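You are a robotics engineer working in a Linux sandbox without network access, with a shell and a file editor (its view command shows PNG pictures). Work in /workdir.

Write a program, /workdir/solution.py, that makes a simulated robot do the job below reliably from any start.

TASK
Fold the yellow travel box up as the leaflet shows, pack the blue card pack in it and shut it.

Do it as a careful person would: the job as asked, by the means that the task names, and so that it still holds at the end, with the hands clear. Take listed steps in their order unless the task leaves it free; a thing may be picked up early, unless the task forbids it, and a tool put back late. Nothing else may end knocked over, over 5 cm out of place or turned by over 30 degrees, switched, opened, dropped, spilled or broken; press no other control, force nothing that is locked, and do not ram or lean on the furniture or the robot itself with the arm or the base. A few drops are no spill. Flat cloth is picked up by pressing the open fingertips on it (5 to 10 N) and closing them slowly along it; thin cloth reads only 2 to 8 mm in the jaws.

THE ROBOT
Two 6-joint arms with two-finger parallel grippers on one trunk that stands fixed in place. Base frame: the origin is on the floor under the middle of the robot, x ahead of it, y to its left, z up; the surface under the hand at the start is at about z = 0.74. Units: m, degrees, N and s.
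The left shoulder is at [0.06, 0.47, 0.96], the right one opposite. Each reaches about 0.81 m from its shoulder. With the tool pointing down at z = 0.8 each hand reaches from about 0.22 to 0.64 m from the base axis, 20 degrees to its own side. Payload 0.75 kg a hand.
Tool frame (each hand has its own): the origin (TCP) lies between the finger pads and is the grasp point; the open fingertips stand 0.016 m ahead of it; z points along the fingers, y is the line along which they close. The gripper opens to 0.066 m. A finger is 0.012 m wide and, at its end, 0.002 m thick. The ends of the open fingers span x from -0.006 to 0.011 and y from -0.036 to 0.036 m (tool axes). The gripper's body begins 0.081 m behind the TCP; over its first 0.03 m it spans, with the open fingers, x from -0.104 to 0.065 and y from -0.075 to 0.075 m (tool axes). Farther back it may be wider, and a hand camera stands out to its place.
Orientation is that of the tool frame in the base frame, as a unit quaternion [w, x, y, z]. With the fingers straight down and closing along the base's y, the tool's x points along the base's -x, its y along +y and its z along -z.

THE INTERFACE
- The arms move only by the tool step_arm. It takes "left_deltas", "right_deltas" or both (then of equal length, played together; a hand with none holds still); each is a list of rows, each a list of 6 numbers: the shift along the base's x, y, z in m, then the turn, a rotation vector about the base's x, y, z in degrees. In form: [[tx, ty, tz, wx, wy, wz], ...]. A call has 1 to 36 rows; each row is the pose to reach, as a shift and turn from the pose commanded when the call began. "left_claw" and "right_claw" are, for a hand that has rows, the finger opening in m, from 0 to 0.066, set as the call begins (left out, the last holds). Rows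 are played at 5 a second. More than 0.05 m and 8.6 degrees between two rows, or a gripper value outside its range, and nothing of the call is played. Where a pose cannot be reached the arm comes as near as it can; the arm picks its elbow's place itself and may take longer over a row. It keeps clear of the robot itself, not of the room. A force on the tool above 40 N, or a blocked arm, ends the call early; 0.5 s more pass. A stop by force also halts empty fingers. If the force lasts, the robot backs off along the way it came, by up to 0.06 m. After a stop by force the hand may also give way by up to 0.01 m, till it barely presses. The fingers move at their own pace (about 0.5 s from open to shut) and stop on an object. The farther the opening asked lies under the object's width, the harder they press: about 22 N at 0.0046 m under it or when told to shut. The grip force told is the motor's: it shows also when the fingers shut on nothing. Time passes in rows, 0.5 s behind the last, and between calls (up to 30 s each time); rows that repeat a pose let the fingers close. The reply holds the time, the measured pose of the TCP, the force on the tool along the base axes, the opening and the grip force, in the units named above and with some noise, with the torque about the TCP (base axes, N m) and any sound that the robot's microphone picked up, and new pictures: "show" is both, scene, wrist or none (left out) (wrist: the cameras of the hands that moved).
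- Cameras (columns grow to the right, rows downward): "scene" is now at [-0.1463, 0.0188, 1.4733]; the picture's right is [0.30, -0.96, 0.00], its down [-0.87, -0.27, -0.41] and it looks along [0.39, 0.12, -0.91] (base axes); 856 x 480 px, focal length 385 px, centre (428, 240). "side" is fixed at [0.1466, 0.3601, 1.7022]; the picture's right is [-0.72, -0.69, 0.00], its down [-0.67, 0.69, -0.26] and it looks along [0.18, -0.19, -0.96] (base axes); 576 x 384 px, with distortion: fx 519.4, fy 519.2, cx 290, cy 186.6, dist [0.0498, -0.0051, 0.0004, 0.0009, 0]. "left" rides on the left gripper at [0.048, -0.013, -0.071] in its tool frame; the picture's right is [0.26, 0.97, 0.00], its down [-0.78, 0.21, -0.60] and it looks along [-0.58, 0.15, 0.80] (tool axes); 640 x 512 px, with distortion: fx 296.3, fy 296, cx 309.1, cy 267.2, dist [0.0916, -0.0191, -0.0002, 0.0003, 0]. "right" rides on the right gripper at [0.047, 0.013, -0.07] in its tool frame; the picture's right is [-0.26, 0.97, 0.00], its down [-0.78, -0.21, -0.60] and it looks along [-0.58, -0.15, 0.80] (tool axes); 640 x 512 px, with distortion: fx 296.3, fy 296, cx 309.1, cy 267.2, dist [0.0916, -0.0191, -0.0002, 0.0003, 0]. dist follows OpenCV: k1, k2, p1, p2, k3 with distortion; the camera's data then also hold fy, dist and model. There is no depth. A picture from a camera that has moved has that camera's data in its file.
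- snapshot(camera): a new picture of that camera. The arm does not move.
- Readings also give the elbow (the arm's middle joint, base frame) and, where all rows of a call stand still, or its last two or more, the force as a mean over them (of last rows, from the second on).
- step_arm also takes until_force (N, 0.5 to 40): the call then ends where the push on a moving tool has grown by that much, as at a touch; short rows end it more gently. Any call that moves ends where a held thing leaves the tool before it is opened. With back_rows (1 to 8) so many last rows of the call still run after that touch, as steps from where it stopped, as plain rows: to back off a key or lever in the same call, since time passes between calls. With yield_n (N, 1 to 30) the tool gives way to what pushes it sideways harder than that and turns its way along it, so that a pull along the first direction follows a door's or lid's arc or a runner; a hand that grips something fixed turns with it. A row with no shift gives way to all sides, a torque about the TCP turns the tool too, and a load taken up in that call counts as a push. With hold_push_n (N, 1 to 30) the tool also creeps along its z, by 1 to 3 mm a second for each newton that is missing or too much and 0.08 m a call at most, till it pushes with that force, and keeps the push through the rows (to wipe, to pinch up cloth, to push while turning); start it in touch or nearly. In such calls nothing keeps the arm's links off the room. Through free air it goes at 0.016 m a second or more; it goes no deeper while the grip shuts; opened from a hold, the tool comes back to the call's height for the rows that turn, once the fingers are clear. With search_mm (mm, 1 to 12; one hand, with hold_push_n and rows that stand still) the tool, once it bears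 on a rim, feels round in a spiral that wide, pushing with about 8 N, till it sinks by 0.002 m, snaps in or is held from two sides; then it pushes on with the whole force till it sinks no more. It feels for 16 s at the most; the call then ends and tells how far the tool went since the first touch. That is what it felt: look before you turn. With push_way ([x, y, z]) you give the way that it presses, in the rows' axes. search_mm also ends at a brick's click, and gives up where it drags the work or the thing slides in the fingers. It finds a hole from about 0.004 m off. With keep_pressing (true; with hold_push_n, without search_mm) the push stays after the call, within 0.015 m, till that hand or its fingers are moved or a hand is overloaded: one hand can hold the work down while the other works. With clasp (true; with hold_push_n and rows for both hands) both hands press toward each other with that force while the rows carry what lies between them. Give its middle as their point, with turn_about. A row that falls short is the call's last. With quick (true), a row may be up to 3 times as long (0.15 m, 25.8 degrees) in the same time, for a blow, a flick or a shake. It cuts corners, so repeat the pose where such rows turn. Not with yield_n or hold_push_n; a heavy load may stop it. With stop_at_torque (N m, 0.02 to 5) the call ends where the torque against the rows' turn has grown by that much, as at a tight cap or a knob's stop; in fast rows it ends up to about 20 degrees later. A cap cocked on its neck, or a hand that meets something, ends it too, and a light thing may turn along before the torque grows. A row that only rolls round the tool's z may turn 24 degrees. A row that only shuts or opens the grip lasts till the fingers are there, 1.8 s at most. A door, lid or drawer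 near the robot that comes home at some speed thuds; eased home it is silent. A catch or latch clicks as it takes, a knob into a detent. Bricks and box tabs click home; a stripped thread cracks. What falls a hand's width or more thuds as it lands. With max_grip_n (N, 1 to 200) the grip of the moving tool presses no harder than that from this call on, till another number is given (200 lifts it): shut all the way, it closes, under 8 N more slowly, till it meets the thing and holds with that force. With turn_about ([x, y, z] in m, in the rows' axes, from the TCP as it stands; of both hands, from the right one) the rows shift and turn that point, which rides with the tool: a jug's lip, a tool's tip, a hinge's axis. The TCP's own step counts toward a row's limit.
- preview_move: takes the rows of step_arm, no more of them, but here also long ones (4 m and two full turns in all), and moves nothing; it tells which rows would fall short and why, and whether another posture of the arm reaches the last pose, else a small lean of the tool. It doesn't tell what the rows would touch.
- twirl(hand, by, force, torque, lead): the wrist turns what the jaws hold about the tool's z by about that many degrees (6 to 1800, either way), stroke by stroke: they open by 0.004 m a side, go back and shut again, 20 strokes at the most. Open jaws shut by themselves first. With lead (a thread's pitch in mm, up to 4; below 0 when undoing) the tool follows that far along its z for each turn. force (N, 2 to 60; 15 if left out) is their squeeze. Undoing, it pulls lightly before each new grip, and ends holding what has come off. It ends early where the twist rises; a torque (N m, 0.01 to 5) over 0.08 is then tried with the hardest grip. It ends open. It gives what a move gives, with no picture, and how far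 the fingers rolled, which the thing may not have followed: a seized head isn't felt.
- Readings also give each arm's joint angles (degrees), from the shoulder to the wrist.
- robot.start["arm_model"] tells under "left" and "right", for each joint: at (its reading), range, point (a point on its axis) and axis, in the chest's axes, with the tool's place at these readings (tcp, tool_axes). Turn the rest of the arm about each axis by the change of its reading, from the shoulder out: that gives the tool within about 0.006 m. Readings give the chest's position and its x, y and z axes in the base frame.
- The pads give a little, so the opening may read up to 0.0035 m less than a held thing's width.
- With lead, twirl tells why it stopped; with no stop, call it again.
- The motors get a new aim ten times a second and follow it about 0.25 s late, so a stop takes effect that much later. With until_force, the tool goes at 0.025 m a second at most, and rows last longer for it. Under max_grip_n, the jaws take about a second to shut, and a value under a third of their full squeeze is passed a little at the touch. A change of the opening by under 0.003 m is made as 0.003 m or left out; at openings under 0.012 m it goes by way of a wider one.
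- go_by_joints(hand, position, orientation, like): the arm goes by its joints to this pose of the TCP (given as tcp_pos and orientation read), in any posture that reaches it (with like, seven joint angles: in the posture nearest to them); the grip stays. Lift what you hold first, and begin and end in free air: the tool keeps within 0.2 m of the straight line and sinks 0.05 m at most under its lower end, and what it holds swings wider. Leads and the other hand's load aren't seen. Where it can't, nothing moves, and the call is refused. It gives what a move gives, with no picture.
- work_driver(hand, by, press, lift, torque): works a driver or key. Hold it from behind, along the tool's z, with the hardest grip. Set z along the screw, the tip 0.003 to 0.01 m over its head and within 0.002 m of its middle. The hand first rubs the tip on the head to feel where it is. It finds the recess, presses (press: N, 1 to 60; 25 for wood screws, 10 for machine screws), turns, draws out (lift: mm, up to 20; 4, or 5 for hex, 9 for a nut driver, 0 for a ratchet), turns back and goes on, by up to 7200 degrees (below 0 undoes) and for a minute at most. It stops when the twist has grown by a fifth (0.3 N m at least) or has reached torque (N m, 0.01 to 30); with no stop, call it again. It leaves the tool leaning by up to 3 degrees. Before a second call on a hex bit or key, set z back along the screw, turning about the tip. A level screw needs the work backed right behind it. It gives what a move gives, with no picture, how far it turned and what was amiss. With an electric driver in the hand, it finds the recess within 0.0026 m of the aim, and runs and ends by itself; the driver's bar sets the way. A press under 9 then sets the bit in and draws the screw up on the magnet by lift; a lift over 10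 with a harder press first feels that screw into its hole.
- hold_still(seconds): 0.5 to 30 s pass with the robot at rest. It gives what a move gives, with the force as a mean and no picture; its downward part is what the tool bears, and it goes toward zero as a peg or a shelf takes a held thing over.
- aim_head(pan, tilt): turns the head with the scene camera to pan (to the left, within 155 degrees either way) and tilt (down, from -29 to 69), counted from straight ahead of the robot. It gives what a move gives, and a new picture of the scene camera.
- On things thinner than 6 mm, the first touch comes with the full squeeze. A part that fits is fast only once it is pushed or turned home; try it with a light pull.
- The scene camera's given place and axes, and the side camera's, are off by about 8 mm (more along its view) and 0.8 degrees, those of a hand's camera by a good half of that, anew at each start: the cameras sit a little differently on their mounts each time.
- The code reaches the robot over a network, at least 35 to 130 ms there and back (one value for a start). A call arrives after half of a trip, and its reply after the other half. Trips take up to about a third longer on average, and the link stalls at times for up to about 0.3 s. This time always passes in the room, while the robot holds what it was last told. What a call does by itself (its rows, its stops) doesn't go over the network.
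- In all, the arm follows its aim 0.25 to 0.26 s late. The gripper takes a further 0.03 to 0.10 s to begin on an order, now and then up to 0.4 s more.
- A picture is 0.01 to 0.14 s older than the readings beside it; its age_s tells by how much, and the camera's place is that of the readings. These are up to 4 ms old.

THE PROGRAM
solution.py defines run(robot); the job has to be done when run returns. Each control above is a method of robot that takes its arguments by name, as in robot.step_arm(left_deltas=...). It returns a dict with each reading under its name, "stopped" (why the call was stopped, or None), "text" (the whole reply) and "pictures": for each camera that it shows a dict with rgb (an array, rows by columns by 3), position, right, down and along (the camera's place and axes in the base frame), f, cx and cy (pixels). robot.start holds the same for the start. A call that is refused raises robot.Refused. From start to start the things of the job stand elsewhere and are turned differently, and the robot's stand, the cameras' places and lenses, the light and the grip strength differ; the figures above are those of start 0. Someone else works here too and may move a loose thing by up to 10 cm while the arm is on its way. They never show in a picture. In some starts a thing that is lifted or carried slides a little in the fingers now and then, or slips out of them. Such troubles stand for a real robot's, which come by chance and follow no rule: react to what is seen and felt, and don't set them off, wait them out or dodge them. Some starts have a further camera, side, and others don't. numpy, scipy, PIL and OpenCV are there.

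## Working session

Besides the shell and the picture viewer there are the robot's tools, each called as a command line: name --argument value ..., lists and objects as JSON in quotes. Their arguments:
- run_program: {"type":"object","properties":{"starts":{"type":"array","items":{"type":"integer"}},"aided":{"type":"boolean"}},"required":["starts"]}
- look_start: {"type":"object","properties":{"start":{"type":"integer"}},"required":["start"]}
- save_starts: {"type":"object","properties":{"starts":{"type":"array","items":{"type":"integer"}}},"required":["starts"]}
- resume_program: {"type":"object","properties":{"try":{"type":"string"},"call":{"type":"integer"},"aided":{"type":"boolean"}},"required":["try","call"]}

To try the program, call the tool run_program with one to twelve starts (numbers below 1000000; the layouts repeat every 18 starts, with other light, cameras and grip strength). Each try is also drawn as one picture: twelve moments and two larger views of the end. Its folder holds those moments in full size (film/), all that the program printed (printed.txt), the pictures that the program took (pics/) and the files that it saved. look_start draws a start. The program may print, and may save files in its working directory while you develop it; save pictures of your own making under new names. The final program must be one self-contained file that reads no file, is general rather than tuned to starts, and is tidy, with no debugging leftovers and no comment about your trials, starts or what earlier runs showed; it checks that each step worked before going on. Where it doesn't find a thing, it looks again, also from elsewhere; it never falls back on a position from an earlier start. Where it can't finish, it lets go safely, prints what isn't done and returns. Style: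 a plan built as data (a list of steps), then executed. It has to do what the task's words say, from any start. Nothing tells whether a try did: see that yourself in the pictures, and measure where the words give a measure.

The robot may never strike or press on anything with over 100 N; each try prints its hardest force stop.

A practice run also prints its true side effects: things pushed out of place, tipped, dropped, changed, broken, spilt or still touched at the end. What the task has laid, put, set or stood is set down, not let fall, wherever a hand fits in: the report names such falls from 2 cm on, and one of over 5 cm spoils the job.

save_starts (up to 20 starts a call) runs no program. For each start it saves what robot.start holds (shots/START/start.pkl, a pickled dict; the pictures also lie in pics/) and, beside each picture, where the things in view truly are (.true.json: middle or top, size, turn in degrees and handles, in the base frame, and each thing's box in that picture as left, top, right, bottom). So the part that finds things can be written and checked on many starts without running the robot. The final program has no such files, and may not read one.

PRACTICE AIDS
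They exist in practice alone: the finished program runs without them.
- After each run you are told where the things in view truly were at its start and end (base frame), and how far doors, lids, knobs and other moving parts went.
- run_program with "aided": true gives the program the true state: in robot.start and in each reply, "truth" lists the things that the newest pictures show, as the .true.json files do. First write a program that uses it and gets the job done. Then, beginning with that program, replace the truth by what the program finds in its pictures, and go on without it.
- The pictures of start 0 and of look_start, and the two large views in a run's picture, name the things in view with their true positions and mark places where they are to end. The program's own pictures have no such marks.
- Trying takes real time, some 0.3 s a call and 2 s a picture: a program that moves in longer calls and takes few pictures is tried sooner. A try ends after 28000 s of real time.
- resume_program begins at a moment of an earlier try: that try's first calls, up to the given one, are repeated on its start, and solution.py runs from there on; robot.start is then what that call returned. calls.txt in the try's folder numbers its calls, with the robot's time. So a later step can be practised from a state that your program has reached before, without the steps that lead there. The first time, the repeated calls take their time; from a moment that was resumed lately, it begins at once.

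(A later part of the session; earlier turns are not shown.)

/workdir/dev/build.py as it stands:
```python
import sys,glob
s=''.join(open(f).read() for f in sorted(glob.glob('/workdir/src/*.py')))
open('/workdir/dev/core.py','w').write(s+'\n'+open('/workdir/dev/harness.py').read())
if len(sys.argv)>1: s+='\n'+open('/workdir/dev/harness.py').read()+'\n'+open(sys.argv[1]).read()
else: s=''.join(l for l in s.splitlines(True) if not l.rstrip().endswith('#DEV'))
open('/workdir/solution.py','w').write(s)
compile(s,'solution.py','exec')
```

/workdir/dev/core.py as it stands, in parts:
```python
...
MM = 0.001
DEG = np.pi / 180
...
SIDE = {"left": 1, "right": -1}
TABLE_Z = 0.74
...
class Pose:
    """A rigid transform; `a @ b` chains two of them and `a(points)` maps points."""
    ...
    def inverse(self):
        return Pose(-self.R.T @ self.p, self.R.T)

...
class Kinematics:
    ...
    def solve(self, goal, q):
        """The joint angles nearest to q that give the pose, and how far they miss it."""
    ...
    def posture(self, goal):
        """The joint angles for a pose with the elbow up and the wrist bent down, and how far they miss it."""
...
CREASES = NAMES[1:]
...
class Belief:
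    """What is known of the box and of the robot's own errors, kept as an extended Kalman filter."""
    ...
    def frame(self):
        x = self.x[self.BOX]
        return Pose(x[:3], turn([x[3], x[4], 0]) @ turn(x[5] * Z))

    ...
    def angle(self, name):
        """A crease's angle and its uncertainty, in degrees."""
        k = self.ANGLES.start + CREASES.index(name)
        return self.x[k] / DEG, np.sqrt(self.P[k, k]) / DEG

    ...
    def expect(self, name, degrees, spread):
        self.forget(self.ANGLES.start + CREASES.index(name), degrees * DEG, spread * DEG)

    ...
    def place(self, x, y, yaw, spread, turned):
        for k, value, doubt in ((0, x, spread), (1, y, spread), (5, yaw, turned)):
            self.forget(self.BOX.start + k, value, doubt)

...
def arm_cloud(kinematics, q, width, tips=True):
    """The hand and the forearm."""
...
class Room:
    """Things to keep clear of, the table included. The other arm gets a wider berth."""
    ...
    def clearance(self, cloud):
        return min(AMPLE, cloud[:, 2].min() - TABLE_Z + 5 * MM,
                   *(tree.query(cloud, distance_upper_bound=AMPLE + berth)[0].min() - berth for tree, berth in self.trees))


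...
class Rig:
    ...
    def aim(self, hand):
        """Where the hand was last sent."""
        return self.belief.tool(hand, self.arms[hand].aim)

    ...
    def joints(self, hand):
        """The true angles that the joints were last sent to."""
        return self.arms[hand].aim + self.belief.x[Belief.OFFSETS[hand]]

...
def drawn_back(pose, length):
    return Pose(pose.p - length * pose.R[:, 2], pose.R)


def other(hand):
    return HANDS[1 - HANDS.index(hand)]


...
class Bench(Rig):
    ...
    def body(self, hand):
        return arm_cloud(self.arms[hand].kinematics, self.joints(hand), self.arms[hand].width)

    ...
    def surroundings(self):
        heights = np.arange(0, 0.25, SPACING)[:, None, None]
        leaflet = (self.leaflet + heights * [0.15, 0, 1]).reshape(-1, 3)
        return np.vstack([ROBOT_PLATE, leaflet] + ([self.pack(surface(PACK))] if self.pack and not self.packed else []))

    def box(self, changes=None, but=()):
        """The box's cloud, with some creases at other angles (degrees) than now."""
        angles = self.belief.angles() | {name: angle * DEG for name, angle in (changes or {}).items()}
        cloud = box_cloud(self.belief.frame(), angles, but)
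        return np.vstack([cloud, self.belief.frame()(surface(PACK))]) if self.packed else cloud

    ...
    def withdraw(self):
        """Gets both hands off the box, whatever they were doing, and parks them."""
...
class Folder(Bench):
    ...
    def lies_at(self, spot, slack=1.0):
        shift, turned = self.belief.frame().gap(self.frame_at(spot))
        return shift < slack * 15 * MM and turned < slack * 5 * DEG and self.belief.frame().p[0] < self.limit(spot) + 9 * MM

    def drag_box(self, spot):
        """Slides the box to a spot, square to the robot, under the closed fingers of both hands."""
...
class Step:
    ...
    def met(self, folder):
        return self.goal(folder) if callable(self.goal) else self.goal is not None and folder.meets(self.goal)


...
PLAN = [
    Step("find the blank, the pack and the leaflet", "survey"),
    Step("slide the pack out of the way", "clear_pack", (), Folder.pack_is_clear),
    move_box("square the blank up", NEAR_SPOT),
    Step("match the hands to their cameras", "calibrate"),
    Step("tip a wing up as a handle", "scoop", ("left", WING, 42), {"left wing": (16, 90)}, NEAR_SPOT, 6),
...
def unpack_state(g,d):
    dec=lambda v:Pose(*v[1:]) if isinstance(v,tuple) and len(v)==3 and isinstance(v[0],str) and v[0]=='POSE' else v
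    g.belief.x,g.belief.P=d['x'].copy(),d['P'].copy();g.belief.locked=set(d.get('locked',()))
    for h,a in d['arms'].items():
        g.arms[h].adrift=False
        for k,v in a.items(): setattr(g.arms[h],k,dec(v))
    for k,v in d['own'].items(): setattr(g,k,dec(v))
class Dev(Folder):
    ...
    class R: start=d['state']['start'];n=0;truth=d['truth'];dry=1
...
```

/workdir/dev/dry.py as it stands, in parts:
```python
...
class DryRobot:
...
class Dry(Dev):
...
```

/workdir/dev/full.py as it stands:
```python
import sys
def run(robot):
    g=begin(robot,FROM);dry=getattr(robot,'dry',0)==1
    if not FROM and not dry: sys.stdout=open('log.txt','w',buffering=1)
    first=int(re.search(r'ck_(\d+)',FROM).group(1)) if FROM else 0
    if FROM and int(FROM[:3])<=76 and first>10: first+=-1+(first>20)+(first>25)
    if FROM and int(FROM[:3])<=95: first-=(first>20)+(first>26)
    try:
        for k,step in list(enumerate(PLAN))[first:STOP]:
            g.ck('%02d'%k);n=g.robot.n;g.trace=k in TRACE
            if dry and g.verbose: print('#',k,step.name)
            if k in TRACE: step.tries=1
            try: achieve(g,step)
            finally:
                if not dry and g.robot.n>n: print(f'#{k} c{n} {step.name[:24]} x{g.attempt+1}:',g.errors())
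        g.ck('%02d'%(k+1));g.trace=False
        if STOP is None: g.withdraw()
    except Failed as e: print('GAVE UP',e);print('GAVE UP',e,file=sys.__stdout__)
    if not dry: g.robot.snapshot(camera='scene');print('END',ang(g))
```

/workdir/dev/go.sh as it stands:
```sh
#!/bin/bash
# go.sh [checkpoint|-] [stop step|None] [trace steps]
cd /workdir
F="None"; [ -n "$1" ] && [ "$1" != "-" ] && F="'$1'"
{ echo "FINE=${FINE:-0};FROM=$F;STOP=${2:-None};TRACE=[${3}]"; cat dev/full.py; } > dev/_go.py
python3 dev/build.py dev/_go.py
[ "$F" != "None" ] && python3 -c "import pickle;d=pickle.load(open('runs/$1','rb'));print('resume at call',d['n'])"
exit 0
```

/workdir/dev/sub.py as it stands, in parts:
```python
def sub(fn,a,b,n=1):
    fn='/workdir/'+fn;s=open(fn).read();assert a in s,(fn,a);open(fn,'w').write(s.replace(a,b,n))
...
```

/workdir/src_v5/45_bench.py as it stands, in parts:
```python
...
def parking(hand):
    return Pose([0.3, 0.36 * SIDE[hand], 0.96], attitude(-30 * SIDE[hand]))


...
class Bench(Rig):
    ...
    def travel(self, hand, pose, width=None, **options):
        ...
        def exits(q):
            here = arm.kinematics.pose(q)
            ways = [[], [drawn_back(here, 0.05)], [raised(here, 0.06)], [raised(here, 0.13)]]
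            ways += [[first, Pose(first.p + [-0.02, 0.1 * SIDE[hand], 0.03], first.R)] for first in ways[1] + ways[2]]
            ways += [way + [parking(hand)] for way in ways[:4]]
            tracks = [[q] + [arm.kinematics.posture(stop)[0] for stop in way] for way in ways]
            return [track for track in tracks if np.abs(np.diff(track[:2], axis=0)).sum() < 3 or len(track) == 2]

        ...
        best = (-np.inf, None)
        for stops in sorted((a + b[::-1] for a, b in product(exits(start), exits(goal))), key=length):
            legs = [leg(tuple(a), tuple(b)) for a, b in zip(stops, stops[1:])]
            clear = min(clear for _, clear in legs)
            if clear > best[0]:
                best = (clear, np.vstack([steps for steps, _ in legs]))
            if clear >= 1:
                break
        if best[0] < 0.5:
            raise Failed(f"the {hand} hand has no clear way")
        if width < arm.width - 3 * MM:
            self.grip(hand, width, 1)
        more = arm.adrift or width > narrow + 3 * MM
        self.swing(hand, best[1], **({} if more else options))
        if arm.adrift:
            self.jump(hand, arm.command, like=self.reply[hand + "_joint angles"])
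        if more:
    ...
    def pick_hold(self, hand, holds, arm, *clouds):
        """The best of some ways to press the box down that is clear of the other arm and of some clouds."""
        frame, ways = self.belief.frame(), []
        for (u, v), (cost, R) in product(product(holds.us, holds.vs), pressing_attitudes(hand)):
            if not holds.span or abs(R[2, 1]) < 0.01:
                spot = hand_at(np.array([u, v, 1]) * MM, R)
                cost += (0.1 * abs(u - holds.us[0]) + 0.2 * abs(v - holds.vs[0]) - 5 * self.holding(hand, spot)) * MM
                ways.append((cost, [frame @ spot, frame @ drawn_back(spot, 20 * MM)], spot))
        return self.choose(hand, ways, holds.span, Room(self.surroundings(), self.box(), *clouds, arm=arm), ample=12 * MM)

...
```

run_program --starts '[52,53,54]' --aided false

```text
start 52: the program ran to its end; ended at 1174 s after 418 calls; force stops 0; side effects: none; picture: runs/096_start52/film.png
truly, at the start (base frame, m): yellow travel box middle [0.331, 0.125, 0.741], turned -85.0 degrees; blue card pack middle [0.399, -0.17, 0.752], turned -113.0 degrees; yellow travel box inside top [0.335, 0.125, 0.742], turned -85.0 degrees; yellow travel box right inner wall middle [0.345, -0.04, 0.741], turned to 0.0 degrees (shut 90.0, open 0.0); yellow travel box right wall top middle [0.343, -0.015, 0.741], turned to 0.0 degrees (shut 90.0, open 0.0); yellow travel box right outer wall middle [0.341, 0.011, 0.741], turned to 0.0 degrees (shut 90.0, open 0.0); yellow travel box right back ear middle [0.418, 0.02, 0.741], turned to 0.0 degrees (shut 90.0, open 0.0); yellow travel box left back ear middle [0.398, 0.244, 0.741], turned to 0.0 degrees (shut 90.0, open 0.0); yellow travel box left lid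 wing middle [0.482, 0.238, 0.741], turned to 0.0 degrees (shut 90.0, open 0.0); yellow travel box right front ear middle [0.263, 0.006, 0.741], turned to -0.0 degrees (shut 90.0, open 0.0); yellow travel box left inner wall middle [0.316, 0.29, 0.741], turned to 0.0 degrees (shut 90.0, open 0.0); yellow travel box left wall top middle [0.318, 0.265, 0.741], turned to 0.0 degrees (shut 90.0, open 0.0); yellow travel box left outer wall middle [0.321, 0.239, 0.741], turned to -0.0 degrees (shut 90.0, open 0.0); yellow travel box right lid wing middle [0.499, 0.04, 0.741], turned to 0.0 degrees (shut 90.0, open 0.0); yellow travel box lid middle [0.488, 0.139, 0.741], turned to -0.0 degrees (shut 90.0, open 0.0); yellow travel box back wall middle [0.41, 0.132, 0.741], turned to -0.0 degrees (shut 90.0, open 0.0)
truly, at the end (base frame, m): yellow travel box middle [0.358, 0.031, 0.741], turned -88.0 degrees; blue card pack middle [0.355, 0.031, 0.754], turned -85.0 degrees; yellow travel box inside top [0.362, 0.031, 0.742], turned -88.0 degrees; yellow travel box left wall top middle [0.355, 0.119, 0.788], turned to 87.6 degrees (shut 90.0, open 0.0); yellow travel box left front ear middle [0.323, 0.118, 0.763], turned to 89.5 degrees (shut 90.0, open 0.0); yellow travel box left outer wall middle [0.355, 0.122, 0.765], turned to 89.4 degrees (shut 90.0, open 0.0); yellow travel box left inner wall middle [0.355, 0.116, 0.765], turned to 91.5 degrees (shut 90.0, open 0.0); yellow travel box left lid wing middle [0.353, 0.112, 0.769], turned to 92.2 degrees (shut 90.0, open 0.0); yellow travel box left back ear middle [0.386, 0.12, 0.762], turned to 89.5 degrees (shut 90.0, open 0.0); yellow travel box right wall top middle [0.362, -0.058, 0.788], turned to 87.9 degrees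 (shut 90.0, open 0.0); yellow travel box right front ear middle [0.33, -0.059, 0.763], turned to 89.5 degrees (shut 90.0, open 0.0); yellow travel box right outer wall middle [0.362, -0.06, 0.765], turned to 89.4 degrees (shut 90.0, open 0.0); yellow travel box right inner wall middle [0.362, -0.055, 0.765], turned to 91.2 degrees (shut 90.0, open 0.0); yellow travel box right lid wing middle [0.36, -0.052, 0.769], turned to 88.7 degrees (shut 90.0, open 0.0); yellow travel box lid middle [0.358, 0.031, 0.786], turned to 90.7 degrees (shut 90.0, open 0.0); yellow travel box right back ear middle [0.393, -0.057, 0.762], turned to 89.5 degrees (shut 90.0, open 0.0)
truly, parts that move: yellow travel box right inner wall turns from 90 (shut) to 0 (open) degrees: 0 at the start, 0 to 107.5 on the way, 91.2 at the end; yellow travel box right wall top turns from 90 (shut) to 0 (open) degrees: 0 at the start, -0.2 to 101.2 on the way, 87.9 at the end; yellow travel box right outer wall turns from 90 (shut) to 0 (open) degrees: 0 at the start, -0.1 to 90.5 on the way, 89.4 at the end; yellow travel box right back ear turns from 90 (shut) to 0 (open) degrees: 0 at the start, -23.9 to 155.7 on the way, 89.5 at the end; yellow travel box left back ear turns from 90 (shut) to 0 (open) degrees: 0 at the start, -23.9 to 151.8 on the way, 89.5 at the end; yellow travel box left lid wing turns from 90 (shut) to 0 (open) degrees: 0 at the start, 0 to 154.3 on the way, 92.2 at the end; yellow travel box right front ear turns from 90 (shut) to 0 (open) degrees: -0 at the start, -29.1 to 150.7 on the way, 89.5 at the end; yellow travel box left inner wall turns from 90 (shut) to 0 (open) degrees: 0 at the start, 0 to 106.3 on the way, 91.5 at the end
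Trying to raise the back wall: a move was cut short: right hand out of reach, approached as far as the arm can.
Trying to raise the back wall: a move was cut short: right hand out of reach, approached as far as the arm can.

start 53: the program ran to its end; ended at 1060 s after 360 calls; force stops 0; side effects: none; picture: runs/096_start53/film.png
truly, at the start (base frame, m): yellow travel box middle [0.309, 0.116, 0.741], turned -114.0 degrees; blue card pack middle [0.376, -0.179, 0.752], turned -62.0 degrees; yellow travel box inside top [0.313, 0.115, 0.742], turned -114.0 degrees; yellow travel box left back ear middle [0.426, 0.188, 0.741], turned to 0.0 degrees (shut 90.0, open 0.0); yellow travel box left wall top middle [0.365, 0.245, 0.741], turned to 0.0 degrees (shut 90.0, open 0.0); yellow travel box left inner wall middle [0.376, 0.268, 0.741], turned to 0.0 degrees (shut 90.0, open 0.0); yellow travel box left outer wall middle [0.355, 0.221, 0.741], turned to -0.0 degrees (shut 90.0, open 0.0); yellow travel box left lid wing middle [0.496, 0.143, 0.741], turned to 0.0 degrees (shut 90.0, open 0.0); yellow travel box left front ear middle [0.283, 0.251, 0.741], turned to -0.0 degrees (shut 90.0, open 0.0); yellow travel box back wall middle [0.382, 0.084, 0.741], turned to -0.0 degrees (shut 90.0, open 0.0); yellow travel box lid middle [0.454, 0.053, 0.741], turned to -0.0 degrees (shut 90.0, open 0.0); yellow travel box front wall middle [0.237, 0.148, 0.741], turned to 0.0 degrees (shut 90.0, open 0.0); yellow travel box tuck flap middle [0.523, 0.023, 0.741], turned to -0.0 degrees (shut 90.0, open 0.0); yellow travel box right inner wall middle [0.243, -0.036, 0.741], turned to 0.0 degrees (shut 90.0, open 0.0); yellow travel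 box right wall top middle [0.253, -0.012, 0.741], turned to 0.0 degrees (shut 90.0, open 0.0); yellow travel box right back ear middle [0.336, -0.018, 0.741], turned to 0.0 degrees (shut 90.0, open 0.0)
truly, at the end (base frame, m): yellow travel box middle [0.364, 0.033, 0.741], turned -88.0 degrees; blue card pack middle [0.36, 0.032, 0.754], turned -90.0 degrees; yellow travel box inside top [0.368, 0.033, 0.742], turned -88.0 degrees; yellow travel box left lid wing middle [0.424, 0.134, 0.845], turned to 14.9 degrees (shut 90.0, open 0.0); yellow travel box left wall top middle [0.361, 0.122, 0.788], turned to 88.0 degrees (shut 90.0, open 0.0); yellow travel box left front ear middle [0.33, 0.121, 0.763], turned to 89.5 degrees (shut 90.0, open 0.0); yellow travel box left outer wall middle [0.361, 0.124, 0.765], turned to 89.4 degrees (shut 90.0, open 0.0); yellow travel box left inner wall middle [0.362, 0.119, 0.765], turned to 92.1 degrees (shut 90.0, open 0.0); yellow travel box left back ear middle [0.394, 0.122, 0.763], turned to 89.5 degrees (shut 90.0, open 0.0); yellow travel box right lid wing middle [0.434, -0.065, 0.845], turned to 0.1 degrees (shut 90.0, open 0.0); yellow travel box tuck flap middle [0.43, 0.035, 0.913], turned to 42.4 degrees (shut 90.0, open 0.0); yellow travel box right wall top middle [0.366, -0.056, 0.788], turned to 87.5 degrees (shut 90.0, open 0.0); yellow travel box right front ear middle [0.334, -0.057, 0.763], turned to 89.5 degrees (shut 90.0, open 0.0); yellow travel box right outer wall middle [0.366, -0.058, 0.765], turned to 89.4 degrees (shut 90.0, open 0.0); yellow travel box lid middle [0.431, 0.035, 0.842], turned to -10.0 degrees (shut 90.0, open 0.0); yellow travel box right inner wall middle [0.366, -0.053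, 0.765], turned to 91.6 degrees (shut 90.0, open 0.0)
truly, parts that move: yellow travel box left back ear turns from 90 (shut) to 0 (open) degrees: 0 at the start, -25.1 to 151.2 on the way, 89.5 at the end; yellow travel box left wall top turns from 90 (shut) to 0 (open) degrees: 0 at the start, -0.4 to 101.4 on the way, 88 at the end; yellow travel box left inner wall turns from 90 (shut) to 0 (open) degrees: 0 at the start, 0 to 106.5 on the way, 92.1 at the end; yellow travel box left outer wall turns from 90 (shut) to 0 (open) degrees: -0 at the start, -0.1 to 90.5 on the way, 89.4 at the end; yellow travel box left lid wing turns from 90 (shut) to 0 (open) degrees: 0 at the start, 0 to 54.7 on the way, 14.9 at the end; yellow travel box left front ear turns from 90 (shut) to 0 (open) degrees: -0 at the start, -27.7 to 154.2 on the way, 89.5 at the end; yellow travel box back wall turns from 90 (shut) to 0 (open) degrees: -0 at the start, -0 to 116.9 on the way, 89.3 at the end; yellow travel box lid turns from 90 (shut) to 0 (open) degrees: -0 at the start, -22.8 to 18.9 on the way, -10 at the end
Trying to bend the right wing in: the left hand has no clear way.
Trying to bend the right wing in: the left hand has no clear way.
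Trying to bend the right wing in: the left hand has no clear way.
Trying to bend the right wing in: the left hand has no clear way.
Stopped, as the robot could not bend the right wing in. Not done: bend the right wing in; bend the left wing in; crease the left wing; crease the right wing; lower the lid with the wings inside; tuck the flap in and shut the lid; press the lid home.

start 54: the program ran to its end; ended at 1364 s after 462 calls; force stops 0; side effects: none; picture: runs/096_start54/film.png
truly, at the start (base frame, m): yellow travel box middle [0.264, 0.224, 0.741], turned -117.0 degrees; blue card pack middle [0.315, -0.048, 0.752], turned -65.0 degrees; yellow travel box inside top [0.267, 0.222, 0.742], turned -117.0 degrees; yellow travel box right back ear middle [0.281, 0.088, 0.741], turned to 0.0 degrees (shut 90.0, open 0.0); yellow travel box right lid wing middle [0.36, 0.062, 0.741], turned to 0.0 degrees (shut 90.0, open 0.0); yellow travel box right wall top middle [0.199, 0.099, 0.741], turned to 0.0 degrees (shut 90.0, open 0.0); yellow travel box right inner wall middle [0.187, 0.077, 0.741], turned to 0.0 degrees (shut 90.0, open 0.0); yellow travel box right outer wall middle [0.211, 0.122, 0.741], turned to 0.0 degrees (shut 90.0, open 0.0); yellow travel box back wall middle [0.334, 0.187, 0.741], turned to -0.0 degrees (shut 90.0, open 0.0); yellow travel box lid middle [0.404, 0.151, 0.741], turned to -0.0 degrees (shut 90.0, open 0.0); yellow travel box left inner wall middle [0.34, 0.371, 0.741], turned to 0.0 degrees (shut 90.0, open 0.0); yellow travel box left wall top middle [0.328, 0.349, 0.741], turned to 0.0 degrees (shut 90.0, open 0.0); yellow travel box left front ear middle [0.246, 0.36, 0.741], turned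 to -0.0 degrees (shut 90.0, open 0.0); yellow travel box left outer wall middle [0.316, 0.326, 0.741], turned to -0.0 degrees (shut 90.0, open 0.0); yellow travel box tuck flap middle [0.471, 0.117, 0.741], turned to -0.0 degrees (shut 90.0, open 0.0); yellow travel box front wall middle [0.193, 0.26, 0.741], turned to 0.0 degrees (shut 90.0, open 0.0)
truly, at the end (base frame, m): yellow travel box middle [0.354, 0.022, 0.741], turned -89.0 degrees; blue card pack middle [0.351, 0.022, 0.754], turned -89.0 degrees; yellow travel box left wall top middle [0.352, 0.111, 0.788], turned to 87.4 degrees (shut 90.0, open 0.0); yellow travel box left front ear middle [0.32, 0.11, 0.763], turned to 89.5 degrees (shut 90.0, open 0.0); yellow travel box left outer wall middle [0.352, 0.113, 0.765], turned to 89.4 degrees (shut 90.0, open 0.0); yellow travel box left inner wall middle [0.352, 0.108, 0.765], turned to 91.7 degrees (shut 90.0, open 0.0); yellow travel box left lid wing middle [0.35, 0.105, 0.769], turned to 90.0 degrees (shut 90.0, open 0.0); yellow travel box left back ear middle [0.383, 0.111, 0.762], turned to 89.5 degrees (shut 90.0, open 0.0); yellow travel box right wall top middle [0.356, -0.067, 0.788], turned to 87.5 degrees (shut 90.0, open 0.0); yellow travel box right outer wall middle [0.356, -0.069, 0.765], turned to 89.4 degrees (shut 90.0, open 0.0); yellow travel box right inner wall middle [0.356, -0.064, 0.765], turned to 91.6 degrees (shut 90.0, open 0.0); yellow travel box right lid wing middle [0.354, -0.06, 0.769], turned to 91.3 degrees (shut 90.0, open 0.0); yellow travel box right back ear middle [0.387, -0.066, 0.762], turned to 89.5 degrees (shut 90.0, open 0.0); yellow travel box lid middle [0.354, 0.022, 0.786], turned to 90.9 degrees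 (shut 90.0, open 0.0); yellow travel box front wall middle [0.298, 0.021, 0.764], turned to 89.3 degrees (shut 90.0, open 0.0); yellow travel box tuck flap middle [0.3, 0.021, 0.763], turned to 88.5 degrees (shut 90.0, open 0.0)
truly, parts that move: yellow travel box right back ear turns from 90 (shut) to 0 (open) degrees: 0 at the start, -25.9 to 150.7 on the way, 89.5 at the end; yellow travel box right lid wing turns from 90 (shut) to 0 (open) degrees: 0 at the start, -0.1 to 153.8 on the way, 91.3 at the end; yellow travel box right wall top turns from 90 (shut) to 0 (open) degrees: 0 at the start, -0.3 to 103.8 on the way, 87.5 at the end; yellow travel box right inner wall turns from 90 (shut) to 0 (open) degrees: 0 at the start, 0 to 105.3 on the way, 91.6 at the end; yellow travel box right outer wall turns from 90 (shut) to 0 (open) degrees: 0 at the start, -0.2 to 90.5 on the way, 89.4 at the end; yellow travel box back wall turns from 90 (shut) to 0 (open) degrees: -0 at the start, -0.1 to 150.9 on the way, 91.2 at the end; yellow travel box lid turns from 90 (shut) to 0 (open) degrees: -0 at the start, -44.4 to 91 on the way, 90.9 at the end; yellow travel box left inner wall turns from 90 (shut) to 0 (open) degrees: 0 at the start, 0 to 106.1 on the way, 91.7 at the end
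```

View /workdir/runs/096_start53/film.png

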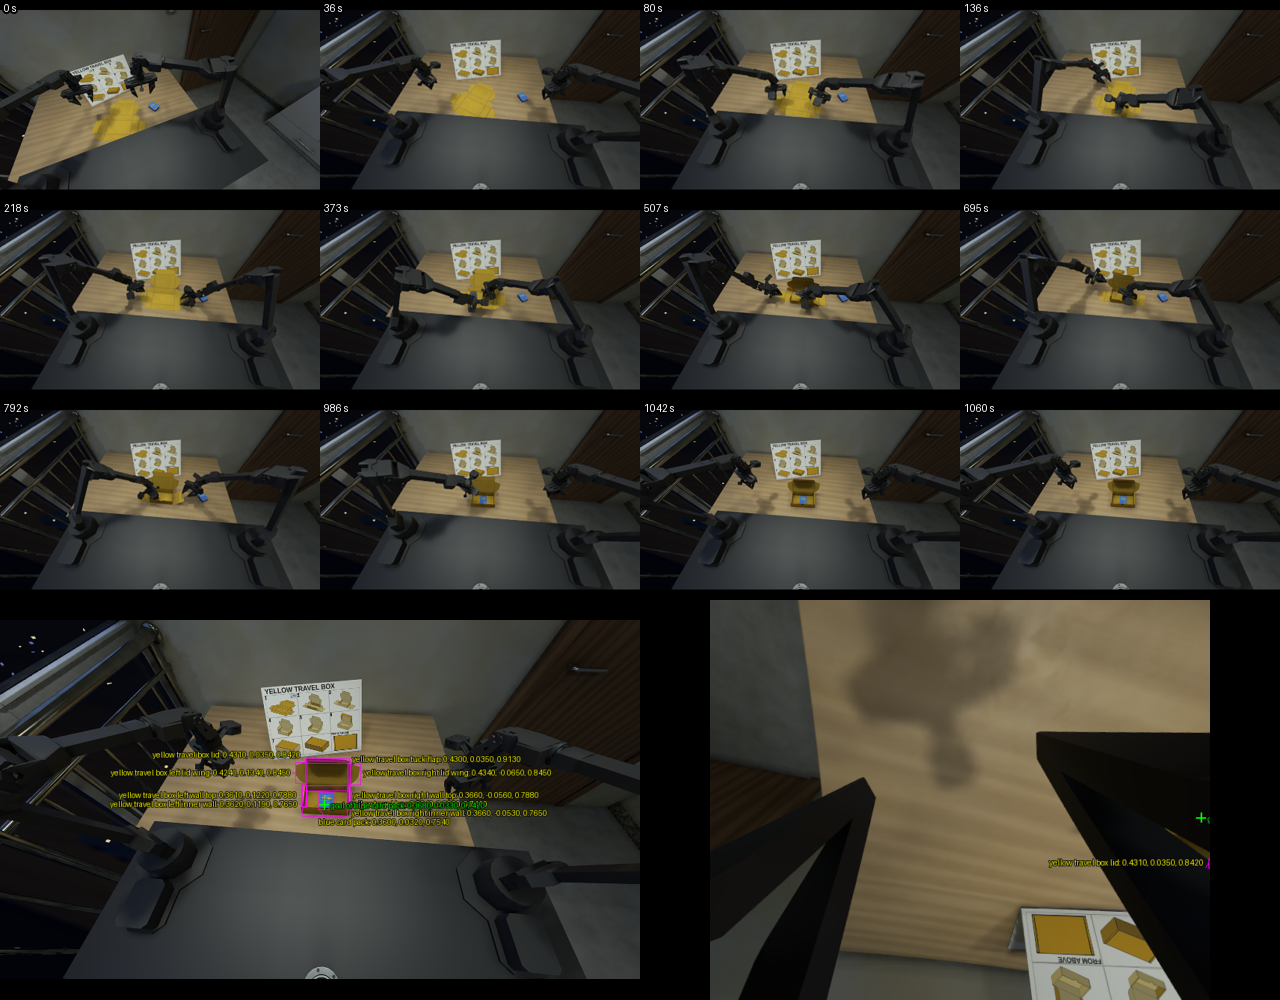

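```bash
cd /workdir; cat dev/dry.py; cat src/38_room.py; tail -25 runs/096_start53/calls.txt | tr '\n' ';'; nproc
```

```text
"""dry run: python3 dev/dry.py devfile layouts..."""
import sys,json;sys.path.insert(0,'/workdir/dev')
from core import *
import core
class DryRobot:
    dry=1;n=0;truth={};rows=0;Refused=ZeroDivisionError
    def hold_still(s,seconds): s.rows+=5*seconds;return {}
class Dry(Dev):
    def follow(s,rows,grip=None,pause=0,**o):
        for h,w in (grip or {}).items(): s.arms[h].width=w
        n=len(next(iter(rows.values())));s.robot.rows+=n+pause+3;s.robot.n+=1;worst=1
        for k in range(n):
            for h,p in rows.items():
                a=s.arms[h];old=a.kinematics.pose(a.aim);a.aim=a.joints=p[k][0]-s.belief.x[Belief.OFFSETS[h]];a.push=p[k][1];g=old.gap(a.kinematics.pose(a.aim))
                if g[0]>.046 or g[1]>10*DEG: print('   BIG ROW',g)
                if a.aim[4]<8*DEG: s.warn(f'{h} wrist straight')
            if k%2==0 or k==n-1:
                for h in rows:
                    b=s.body(h);c=cKDTree(s.body(other(h))).query(b,distance_upper_bound=.03)[0].min()
                    if c<.012: s.warn(f'hands {c*1e3:.0f}')
                    c=cKDTree(ROBOT_PLATE).query(b,distance_upper_bound=.03)[0].min()
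                    if c<.012: s.warn(f'plate {h} {c*1e3:.0f}')
        s.reply={}
    warned=None
    def warn(s,t):
        k=(s.robot.n,t.split()[0])
        if k!=s.warned: print('   WARN call',s.robot.n,t)
        s.warned=k
    def jump(s,h,pose,**k): a=s.arms[h];a.joints=a.kinematics.posture(pose)[0];a.rest();a.adrift=False
    def take(s,r): pass
    def picture(s,c): return None
    def look(s,*a,**k): pass
    def fit_box(s,*a,**k): return True
    def measure(s,hand,crease,expected): s.belief.expect(crease,{'front':88,'back':min(expected,89)}.get(crease,expected) if expected>70 else expected,1)
    def truths(s): pass
    def locate_pack(s,c):
        p=s.aim('right').p
        if np.linalg.norm(p[:2]-PACK_SPOT)<.02: s.pack=Pose([*PACK_SPOT,TABLE_Z],s.pack.R)
        if s.belief.angle('left top')[0]>80 and np.linalg.norm(p[:2]-s.belief.frame().p[:2])<.07: s.pack=s.belief.frame()
        return True
    def carry(s,h,*a): s.arms[h].width=.053;super().carry(h,*a)
    def seat_wall(s,h): super().seat_wall(h);s.clicks=2
    def recover(s,c): raise KeyError
    def survey(s):
        for h in HANDS: s.jump(h,parking(h))
        s.belief.fit=lambda *a:None;s.calibrate_roughly()
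def make(n):
    st=pickle.load(open(f'/workdir/shots/{n}/start.pkl','rb'));r=DryRobot();r.start=st;g=r.rig=Dry(r);b=g.belief
    d=json.load(open(f'/workdir/shots/{n}/pics/000_scene.true.json'));d=d if isinstance(d,list) else d['things'];T={t['name']:t for t in d}
    t=T['yellow travel box'];b.place(*t['centre'][:2],(t['yaw']+90)*DEG,.001,.01);t=T['blue card pack'];g.pack=Pose([*t['centre'][:2],TABLE_Z],turn((t['yaw']+90)*DEG*Z))
    g.leaflet=FL(b,Rig.view(g,'scene',st));g.reply={}
    return r
FL=find_leaflet
if __name__=='__main__':
    ns=dict(core.__dict__);exec(open(sys.argv[1]).read(),ns)
    for n in sys.argv[2:]:
        r=make(int(n));t=time.time();print('== layout',n)
        r.rig.verbose=bool(os.environ.get('V'))
        try: ns['run'](r)
        except (Failed,KeyError) as e:
            import traceback;print('   FAILED',e,[f.name for f in traceback.extract_tb(e.__traceback__)][1:])
        print('   calls',r.n,'robot time %.0f cpu %.0f'%(r.rows/5,time.time()-t))


# ---------------------------------------------------------------- keeping clear
# Bodies are clouds of points on their surfaces.

SPACING = 9 * MM
AMPLE = 25 * MM


def surface(corners, spacing=SPACING):
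    """Points all over a convex body."""
    points = []
    for a, b, c in corners[ConvexHull(corners).simplices]:
        count = int(np.linalg.norm([b - a, c - a, c - b], axis=1).max() / (0.7 * spacing)) + 1
        i, j = np.triu_indices(count + 1)
        points.append(a + (np.outer(j - i, b - a) + np.outer(i, c - a)) / count)
    points = np.vstack(points)
    return np.vstack([corners, points[np.unique(np.round(points / spacing), axis=0, return_index=True)[1]]])


@lru_cache
def gripper_cloud(width, tips=True):
    cloud = np.vstack([surface(part) for part in gripper_parts(width)])
    return cloud if tips else cloud[cloud[:, 2] < -25 * MM]


def arm_cloud(kinematics, q, width, tips=True):
    """The hand and the forearm."""
    tool, axes, points = kinematics.forward(q)
    along = unit(points[4] - points[3])
    ring = np.array([turn(k * 30 * DEG * along) @ axes[4] for k in range(12)]) * 36 * MM
    forearm = points[4] + np.arange(-0.25, 0.04, 0.014)[:, None, None] * along + ring
    return np.vstack([tool(gripper_cloud(round(width, 2), tips)), forearm.reshape(-1, 3)])


PANEL_CLOUDS = {name: surface(np.vstack([np.c_[panel.outline, np.full(len(panel.outline), height)]
                                         for height in (-CARD / 2, CARD / 2)]), 5 * MM) for name, panel in PANELS.items()}
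CLOSED_FINGERS = np.vstack([surface(part, 3 * MM) for part in gripper_parts(0)[0:4:2]])
ROBOT_PLATE = surface(block((130, 182), (-450, 450), (802, 840)))


def box_cloud(frame, angles, but=()):
    """Those parts of the box that stand off the table."""
    cloud = np.vstack([pose(PANEL_CLOUDS[name]) for name, pose in fold(frame, angles).items() if name not in but])
    return cloud[cloud[:, 2] > frame.p[2] + 8 * MM]


class Room:
    """Things to keep clear of, the table included. The other arm gets a wider berth."""

    def __init__(self, *clouds, arm=()):
        self.trees = [(cKDTree(np.vstack(each)), berth) for each, berth in ((clouds, 0), (arm, 7 * MM)) if len(each)]

    def clearance(self, cloud):
        return min(AMPLE, cloud[:, 2].min() - TABLE_Z + 5 * MM,
                   *(tree.query(cloud, distance_upper_bound=AMPLE + berth)[0].min() - berth for tree, berth in self.trees))
336 1008.5 s hold_still;337 1010.7 s step_arm;338 1012.4 s step_arm;339 1013.8 s step_arm;340 1017.5 s step_arm;341 1020.8 s step_arm;342 1022.8 s step_arm;343 1026.3 s step_arm;344 1030.3 s step_arm;345 1030.4 s snapshot;346 1030.7 s snapshot;347 1031.1 s snapshot;348 1034.2 s step_arm;349 1036.4 s step_arm;350 1042.0 s step_arm;351 1042.1 s snapshot;352 1042.4 s snapshot;353 1042.8 s snapshot;354 1045.8 s step_arm;355 1051.2 s step_arm;356 1051.3 s snapshot;357 1051.6 s snapshot;358 1052.0 s snapshot;359 1055.0 s step_arm;360 1060.5 s step_arm;2
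```

```bash
cd /workdir; cat > dev/mc.py <<'EOF'
"""mc.py steps count [seed]: plans steps from perturbed real checkpoints"""
import sys,os;os.environ['OMP_NUM_THREADS']='1';os.environ['OPENBLAS_NUM_THREADS']='1'
sys.path.insert(0,'/workdir/dev')
from dry import *
import traceback,collections
def cks():
    out=collections.defaultdict(list)
    for fn in glob.glob('/workdir/runs/*/ck_[0-9][0-9].pkl'):
        run=int(fn.split('/')[3][:3]);k=int(fn[-6:-4])
        if run<80 or not os.path.exists(os.path.dirname(fn)+'/log.txt'): continue
        if run<=95:
            if k in(20,26): continue
            k-=(k>20)+(k>26)
        out[k].append(fn)
    return out
def load(fn):
    d=pickle.load(open(fn,'rb'));r=DryRobot();r.start=d['start'];g=r.rig=Dry(r);unpack_state(g,d);g.reply={};g.warn=lambda t:None
    for a in g.arms.values(): a.adrift=False
    return g
def perturb(g,rng,k):
    b=g.belief;f=b.frame();old=f
    b.place(f.p[0]+rng.normal()*.004,f.p[1]+rng.normal()*.006,np.arctan2(f.R[1,0],f.R[0,0])+rng.normal()*2*DEG,.001,.01)
    for n in CREASES:
        a=b.angle(n)[0]
        if n not in b.locked and abs(a)>4: b.expect(n,a+rng.normal()*(2 if 80<a<100 else 4),2)
    for h,a in g.arms.items():
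        if g.aim(h).p[2]<TABLE_Z+.16:
            p=b.frame()@old.inverse()@g.aim(h);q,m=a.kinematics.solve(p,g.joints(h));a.aim=a.joints=q-b.x[Belief.OFFSETS[h]]
if __name__=='__main__':
    C=cks();seed=int(sys.argv[3]) if len(sys.argv)>3 else 0
    for k in map(int,sys.argv[1].split(',')):
        step=PLAN[k];res=collections.Counter();t=time.time()
        for i in range(int(sys.argv[2])):
            rng=np.random.default_rng([seed,k,i]);fn=sorted(C[k])[i%len(C[k])];g=load(fn);perturb(g,rng,k);log=[]
            if step.met(g): res['met']+=1;continue
            for attempt in range(step.tries):
                try:
                    if attempt: g.withdraw()
                    g.attempt=attempt
                    if step.spot is not None and not g.lies_at(step.spot,1.7): g.drag_box(step.spot)
                    getattr(g,step.action)(*step.arguments);break
                except Failed as e: log.append(f'{e} {[f.name for f in traceback.extract_tb(e.__traceback__)][2:4]}')
            else: log.append('FATAL')
            res[len(log)]+=1
            if log: print('  ',k,i,fn[14:],'|'.join(f'{n}x {l}' for l,n in collections.Counter(log).items()),flush=True)
        print(k,step.name,dict(res),'%.0fs'%(time.time()-t),flush=True)
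EOF
(timeout 560 python3 dev/mc.py 28 40 > /tmp/a.txt 2>&1 &) ; timeout 560 python3 dev/mc.py 27,29 30; sleep 5; cat /tmp/a.txt
```

```text
27 crease the tuck flap {0: 30} 20s
   29 20 090_start44/ck_31.pkl 1x the left hand has no clear way ['hold', 'park']|3x the right hand has no clear way ['hold', 'travel']|1x FATAL
29 bend the left wing in {0: 29, 5: 1} 189s
   28 17 090_start47/ck_30.pkl 4x the left hand has no clear way ['hold', 'travel']|1x FATAL
   28 24 090_start51/ck_30.pkl 4x the left hand has no clear way ['hold', 'travel']|1x FATAL
   28 35 090_start44/ck_30.pkl 4x the left hand has no clear way ['hold', 'travel']|1x FATAL
28 bend the right wing in {0: 37, 5: 3} 85s
```

```bash
cd /workdir; cat > /tmp/d.py <<'EOF'
import sys;sys.path.insert(0,'/workdir/dev')
from mc import *
C=cks()
for k,i in((28,17),(28,24),(28,35),(29,20),(28,1)):
    rng=np.random.default_rng([0,k,i]);fn=sorted(C[k])[i%len(C[k])];g=load(fn);perturb(g,rng,k);g.verbose=True;step=PLAN[k]
    print(k,i,{n:round(g.belief.angle(n)[0]) for n in('lid','tuck','left wing','right wing')})
    tr=g.travel
    def travel(hand,pose,width=None,**o):
        try: tr(hand,pose,width,**o)
        except Failed as e:
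            kin=g.arms[hand].kinematics;room=Room(g.surroundings(),g.box(),g.body(other(hand)))
            for nm,P in(('goal',pose),('here',g.aim(hand))):
              for f in(drawn_back,raised):
                print('   ',hand,nm,f.__name__,[round(1e3*room.clearance(arm_cloud(kin,kin.posture(f(P,d))[0],0))) for d in np.arange(0,.13,.01)])
            raise
    g.travel=travel
    try: getattr(g,step.action)(*step.arguments)
    except Failed as e: print(e)
EOF
python3 /tmp/d.py
```

```text
28 17 {'lid': -16, 'tuck': 49, 'left wing': 16, 'right wing': 0}
  chose right clear 25 cost 1.0 ease 14 along [-0.71  0.71  0.  ] x [-0.71 -0.71  0.  ]
  chose left clear 12 cost 1.4 ease 27 tip [-20.  45.   1.] lean 0 to -180 cube -90
    left goal drawn_back [12, 15, 21, 17, 12, 7, 7, 7, 6, 12, 20, 25, 25]
    left goal raised [12, 15, 21, 17, 12, 7, 7, 7, 6, 12, 20, 25, 25]
    left here drawn_back [15, 20, 22, 15, 10, 9, 9, 9, 11, 19, 25, 25, 25]
    left here raised [15, 20, 22, 15, 10, 9, 9, 9, 12, 19, 25, 25, 25]
the left hand has no clear way
28 24 {'lid': -17, 'tuck': 55, 'left wing': 14, 'right wing': 0}
  chose right clear 25 cost 1.0 ease 14 along [-0.71  0.71  0.  ] x [-0.71 -0.71  0.  ]
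  chose left clear 12 cost 1.4 ease 28 tip [-20.  45.   1.] lean 0 to -180 cube -90
    left goal drawn_back [12, 15, 20, 14, 9, 5, 4, 4, 4, 12, 22, 25, 25]
    left goal raised [12, 15, 20, 14, 9, 5, 4, 4, 4, 12, 22, 25, 25]
    left here drawn_back [15, 20, 16, 10, 3, 4, 3, 3, 10, 19, 25, 25, 25]
    left here raised [15, 20, 17, 10, 3, 4, 3, 3, 10, 19, 25, 25, 25]
the left hand has no clear way
28 35 {'lid': -17, 'tuck': 49, 'left wing': 14, 'right wing': 0}
  chose right clear 25 cost 1.0 ease 15 along [-0.71  0.71  0.  ] x [-0.71 -0.71  0.  ]
  chose left clear 12 cost 1.4 ease 28 tip [-20.  45.   1.] lean 0 to -180 cube -90
    left goal drawn_back [12, 15, 21, 18, 13, 8, 8, 8, 8, 13, 21, 25, 25]
    left goal raised [12, 15, 21, 18, 13, 8, 8, 8, 8, 13, 21, 25, 25]
    left here drawn_back [15, 20, 21, 14, 9, 8, 8, 9, 12, 19, 25, 25, 25]
    left here raised [15, 20, 21, 14, 9, 8, 9, 9, 12, 20, 25, 25, 25]
the left hand has no clear way
29 20 {'lid': -11, 'tuck': 42, 'left wing': 20, 'right wing': 45}
  chose left clear 25 cost 3.0 ease 14 along [-0.79 -0.62  0.  ] x [-0.62  0.79  0.  ]
  chose right clear 11 cost 19.4 ease 18 tip [-20. -45.   1.] lean 0 to -180 cube -0
    left goal drawn_back [25, 25, 25, 25, 25, 25, 25, 25, 25, 25, 25, 25, 25]
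    left goal raised [25, 25, 25, 25, 25, 25, 25, 25, 25, 25, 25, 25, 25]
    left here drawn_back [16, 17, 14, 10, 5, 3, 2, 3, 4, 14, 24, 25, 25]
    left here raised [16, 17, 14, 10, 5, 3, 2, 3, 4, 14, 24, 25, 25]
the left hand has no clear way
28 1 {'lid': -21, 'tuck': 42, 'left wing': 11, 'right wing': 0}
  chose right clear 25 cost 0.0 ease 15 along [-0.67  0.74  0.  ] x [-0.74 -0.67  0.  ]
  chose left clear 12 cost 1.4 ease 28 tip [-20.  45.   1.] lean 0 to -180 cube -90
```

```bash
cd /workdir; cat > /tmp/e.py <<'EOF'
import sys
sys.path.insert(0,'/workdir/dev')
from sub import *
fn='src/45_bench.py'
sub(fn,"ways.append((cost, [frame @ spot, frame @ drawn_back(spot, 20 * MM)], spot))","ways.append((cost, [frame @ drawn_back(spot, back * MM) for back in (0, 20, 75)], spot))")
sub(fn,"""            ways += [way + [parking(hand)] for way in ways[:4]]
""","""            ways += [way + [parking(hand)] for way in ways[:4]]
            ways += [[drawn_back(here, 0.03), Pose(drawn_back(here, 0.07).p + [-0.03, 0.03 * SIDE[hand], 0], here.R)]]
""")
sub(fn,"if best[0] < 0.5:","if best[0] < 0.5 * 0.6 ** self.attempt:")
EOF
python3 /tmp/e.py; python3 dev/build.py;  (timeout 560 python3 dev/mc.py 28 40 > /tmp/a.txt 2>&1 &) ; timeout 560 python3 dev/mc.py 27,29 30; sleep 5; cat /tmp/a.txt
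```

```text
27 crease the tuck flap {0: 30} 35s
   29 20 090_start44/ck_31.pkl 1x the right hand has no room to work ['hold', 'pick_hold']
29 bend the left wing in {0: 29, 1: 1} 302s
28 bend the right wing in {0: 40} 142s
```

```bash
cd /workdir; python3 dev/build.py; mkdir -p /tmp/mc; cp dev/core.py /tmp/mc/; (nohup python3 dev/mc.py 1,2,3,4,5,6,7,8,9,10,11,12,13,14,15,16 30 > /tmp/mc/a.txt 2>&1 &); (nohup python3 dev/mc.py 17,18,20,21,22,23,25,26,30,31,32,33 30 > /tmp/mc/b.txt 2>&1 &); sleep 8; dev/go.sh - 6
```

```text
(no output)
```

run_program --starts '[52]' --aided true

```text
start 52: the program ran to its end; ended at 161 s after 65 calls; force stops 0; side effects: travel box is still touched; picture: runs/097_start52/film.png
truly, at the start (base frame, m): yellow travel box middle [0.331, 0.125, 0.741], turned -85.0 degrees; blue card pack middle [0.399, -0.17, 0.752], turned -113.0 degrees; yellow travel box inside top [0.335, 0.125, 0.742], turned -85.0 degrees; yellow travel box right inner wall middle [0.345, -0.04, 0.741], turned to 0.0 degrees (shut 90.0, open 0.0); yellow travel box right wall top middle [0.343, -0.015, 0.741], turned to 0.0 degrees (shut 90.0, open 0.0); yellow travel box right outer wall middle [0.341, 0.011, 0.741], turned to 0.0 degrees (shut 90.0, open 0.0); yellow travel box right back ear middle [0.418, 0.02, 0.741], turned to 0.0 degrees (shut 90.0, open 0.0); yellow travel box left back ear middle [0.398, 0.244, 0.741], turned to 0.0 degrees (shut 90.0, open 0.0); yellow travel box left lid wing middle [0.482, 0.238, 0.741], turned to 0.0 degrees (shut 90.0, open 0.0); yellow travel box right front ear middle [0.263, 0.006, 0.741], turned to -0.0 degrees (shut 90.0, open 0.0); yellow travel box left inner wall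 middle [0.316, 0.29, 0.741], turned to 0.0 degrees (shut 90.0, open 0.0); yellow travel box left wall top middle [0.318, 0.265, 0.741], turned to 0.0 degrees (shut 90.0, open 0.0); yellow travel box left outer wall middle [0.321, 0.239, 0.741], turned to -0.0 degrees (shut 90.0, open 0.0); yellow travel box right lid wing middle [0.499, 0.04, 0.741], turned to 0.0 degrees (shut 90.0, open 0.0); yellow travel box lid middle [0.488, 0.139, 0.741], turned to -0.0 degrees (shut 90.0, open 0.0); yellow travel box back wall middle [0.41, 0.132, 0.741], turned to -0.0 degrees (shut 90.0, open 0.0)
truly, at the end (base frame, m): yellow travel box middle [0.332, 0.064, 0.741], turned -90.0 degrees; blue card pack middle [0.426, -0.285, 0.752], turned -113.0 degrees; yellow travel box inside top [0.336, 0.064, 0.742], turned -90.0 degrees; yellow travel box front wall middle [0.253, 0.064, 0.741], turned to 0.2 degrees (shut 90.0, open 0.0); yellow travel box left lid wing middle [0.446, 0.161, 0.829], turned to 27.1 degrees (shut 90.0, open 0.0); yellow travel box back wall middle [0.403, 0.064, 0.76], turned to 51.9 degrees (shut 90.0, open 0.0); yellow travel box right outer wall middle [0.332, -0.05, 0.741], turned to 0.2 degrees (shut 90.0, open 0.0); yellow travel box left outer wall middle [0.333, 0.179, 0.741], turned to 0.0 degrees (shut 90.0, open 0.0); yellow travel box right front ear middle [0.254, -0.048, 0.741], turned to 0.0 degrees (shut 90.0, open 0.0); yellow travel box left front ear middle [0.255, 0.177, 0.741], turned to 0.0 degrees (shut 90.0, open 0.0); yellow travel box tuck flap middle [0.496, 0.063, 0.882], turned to 0.2 degrees (shut 90.0, open 0.0); yellow travel box left back ear middle [0.402, 0.176, 0.758], turned to 0.1 degrees (shut 90.0, open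 0.0); yellow travel box lid middle [0.45, 0.064, 0.822], turned to 0.9 degrees (shut 90.0, open 0.0); yellow travel box right wall top middle [0.332, -0.076, 0.741], turned to -0.1 degrees (shut 90.0, open 0.0); yellow travel box right back ear middle [0.401, -0.049, 0.758], turned to 0.1 degrees (shut 90.0, open 0.0); yellow travel box left wall top middle [0.333, 0.204, 0.741], turned to -0.2 degrees (shut 90.0, open 0.0)
truly, parts that move: yellow travel box right inner wall turns from 90 (shut) to 0 (open) degrees: 0 at the start, 0 to 0.3 on the way, 0.2 at the end; yellow travel box right wall top turns from 90 (shut) to 0 (open) degrees: 0 at the start, -0.2 to 0 on the way, -0.1 at the end; yellow travel box right outer wall turns from 90 (shut) to 0 (open) degrees: 0 at the start, 0 to 0.2 on the way, 0.2 at the end; yellow travel box right back ear turns from 90 (shut) to 0 (open) degrees: 0 at the start, 0 to 0.2 on the way, 0.1 at the end; yellow travel box left back ear turns from 90 (shut) to 0 (open) degrees: 0 at the start, 0 to 0.1 on the way, 0.1 at the end; yellow travel box left lid wing turns from 90 (shut) to 0 (open) degrees: 0 at the start, 0 to 54.4 on the way, 27.1 at the end; yellow travel box right front ear turns from 90 (shut) to 0 (open) degrees: -0 at the start, -0 to -0 on the way, 0 at the end; yellow travel box left inner wall turns from 90 (shut) to 0 (open) degrees: 0 at the start, 0 to 0.5 on the way, 0.5 at the end
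```

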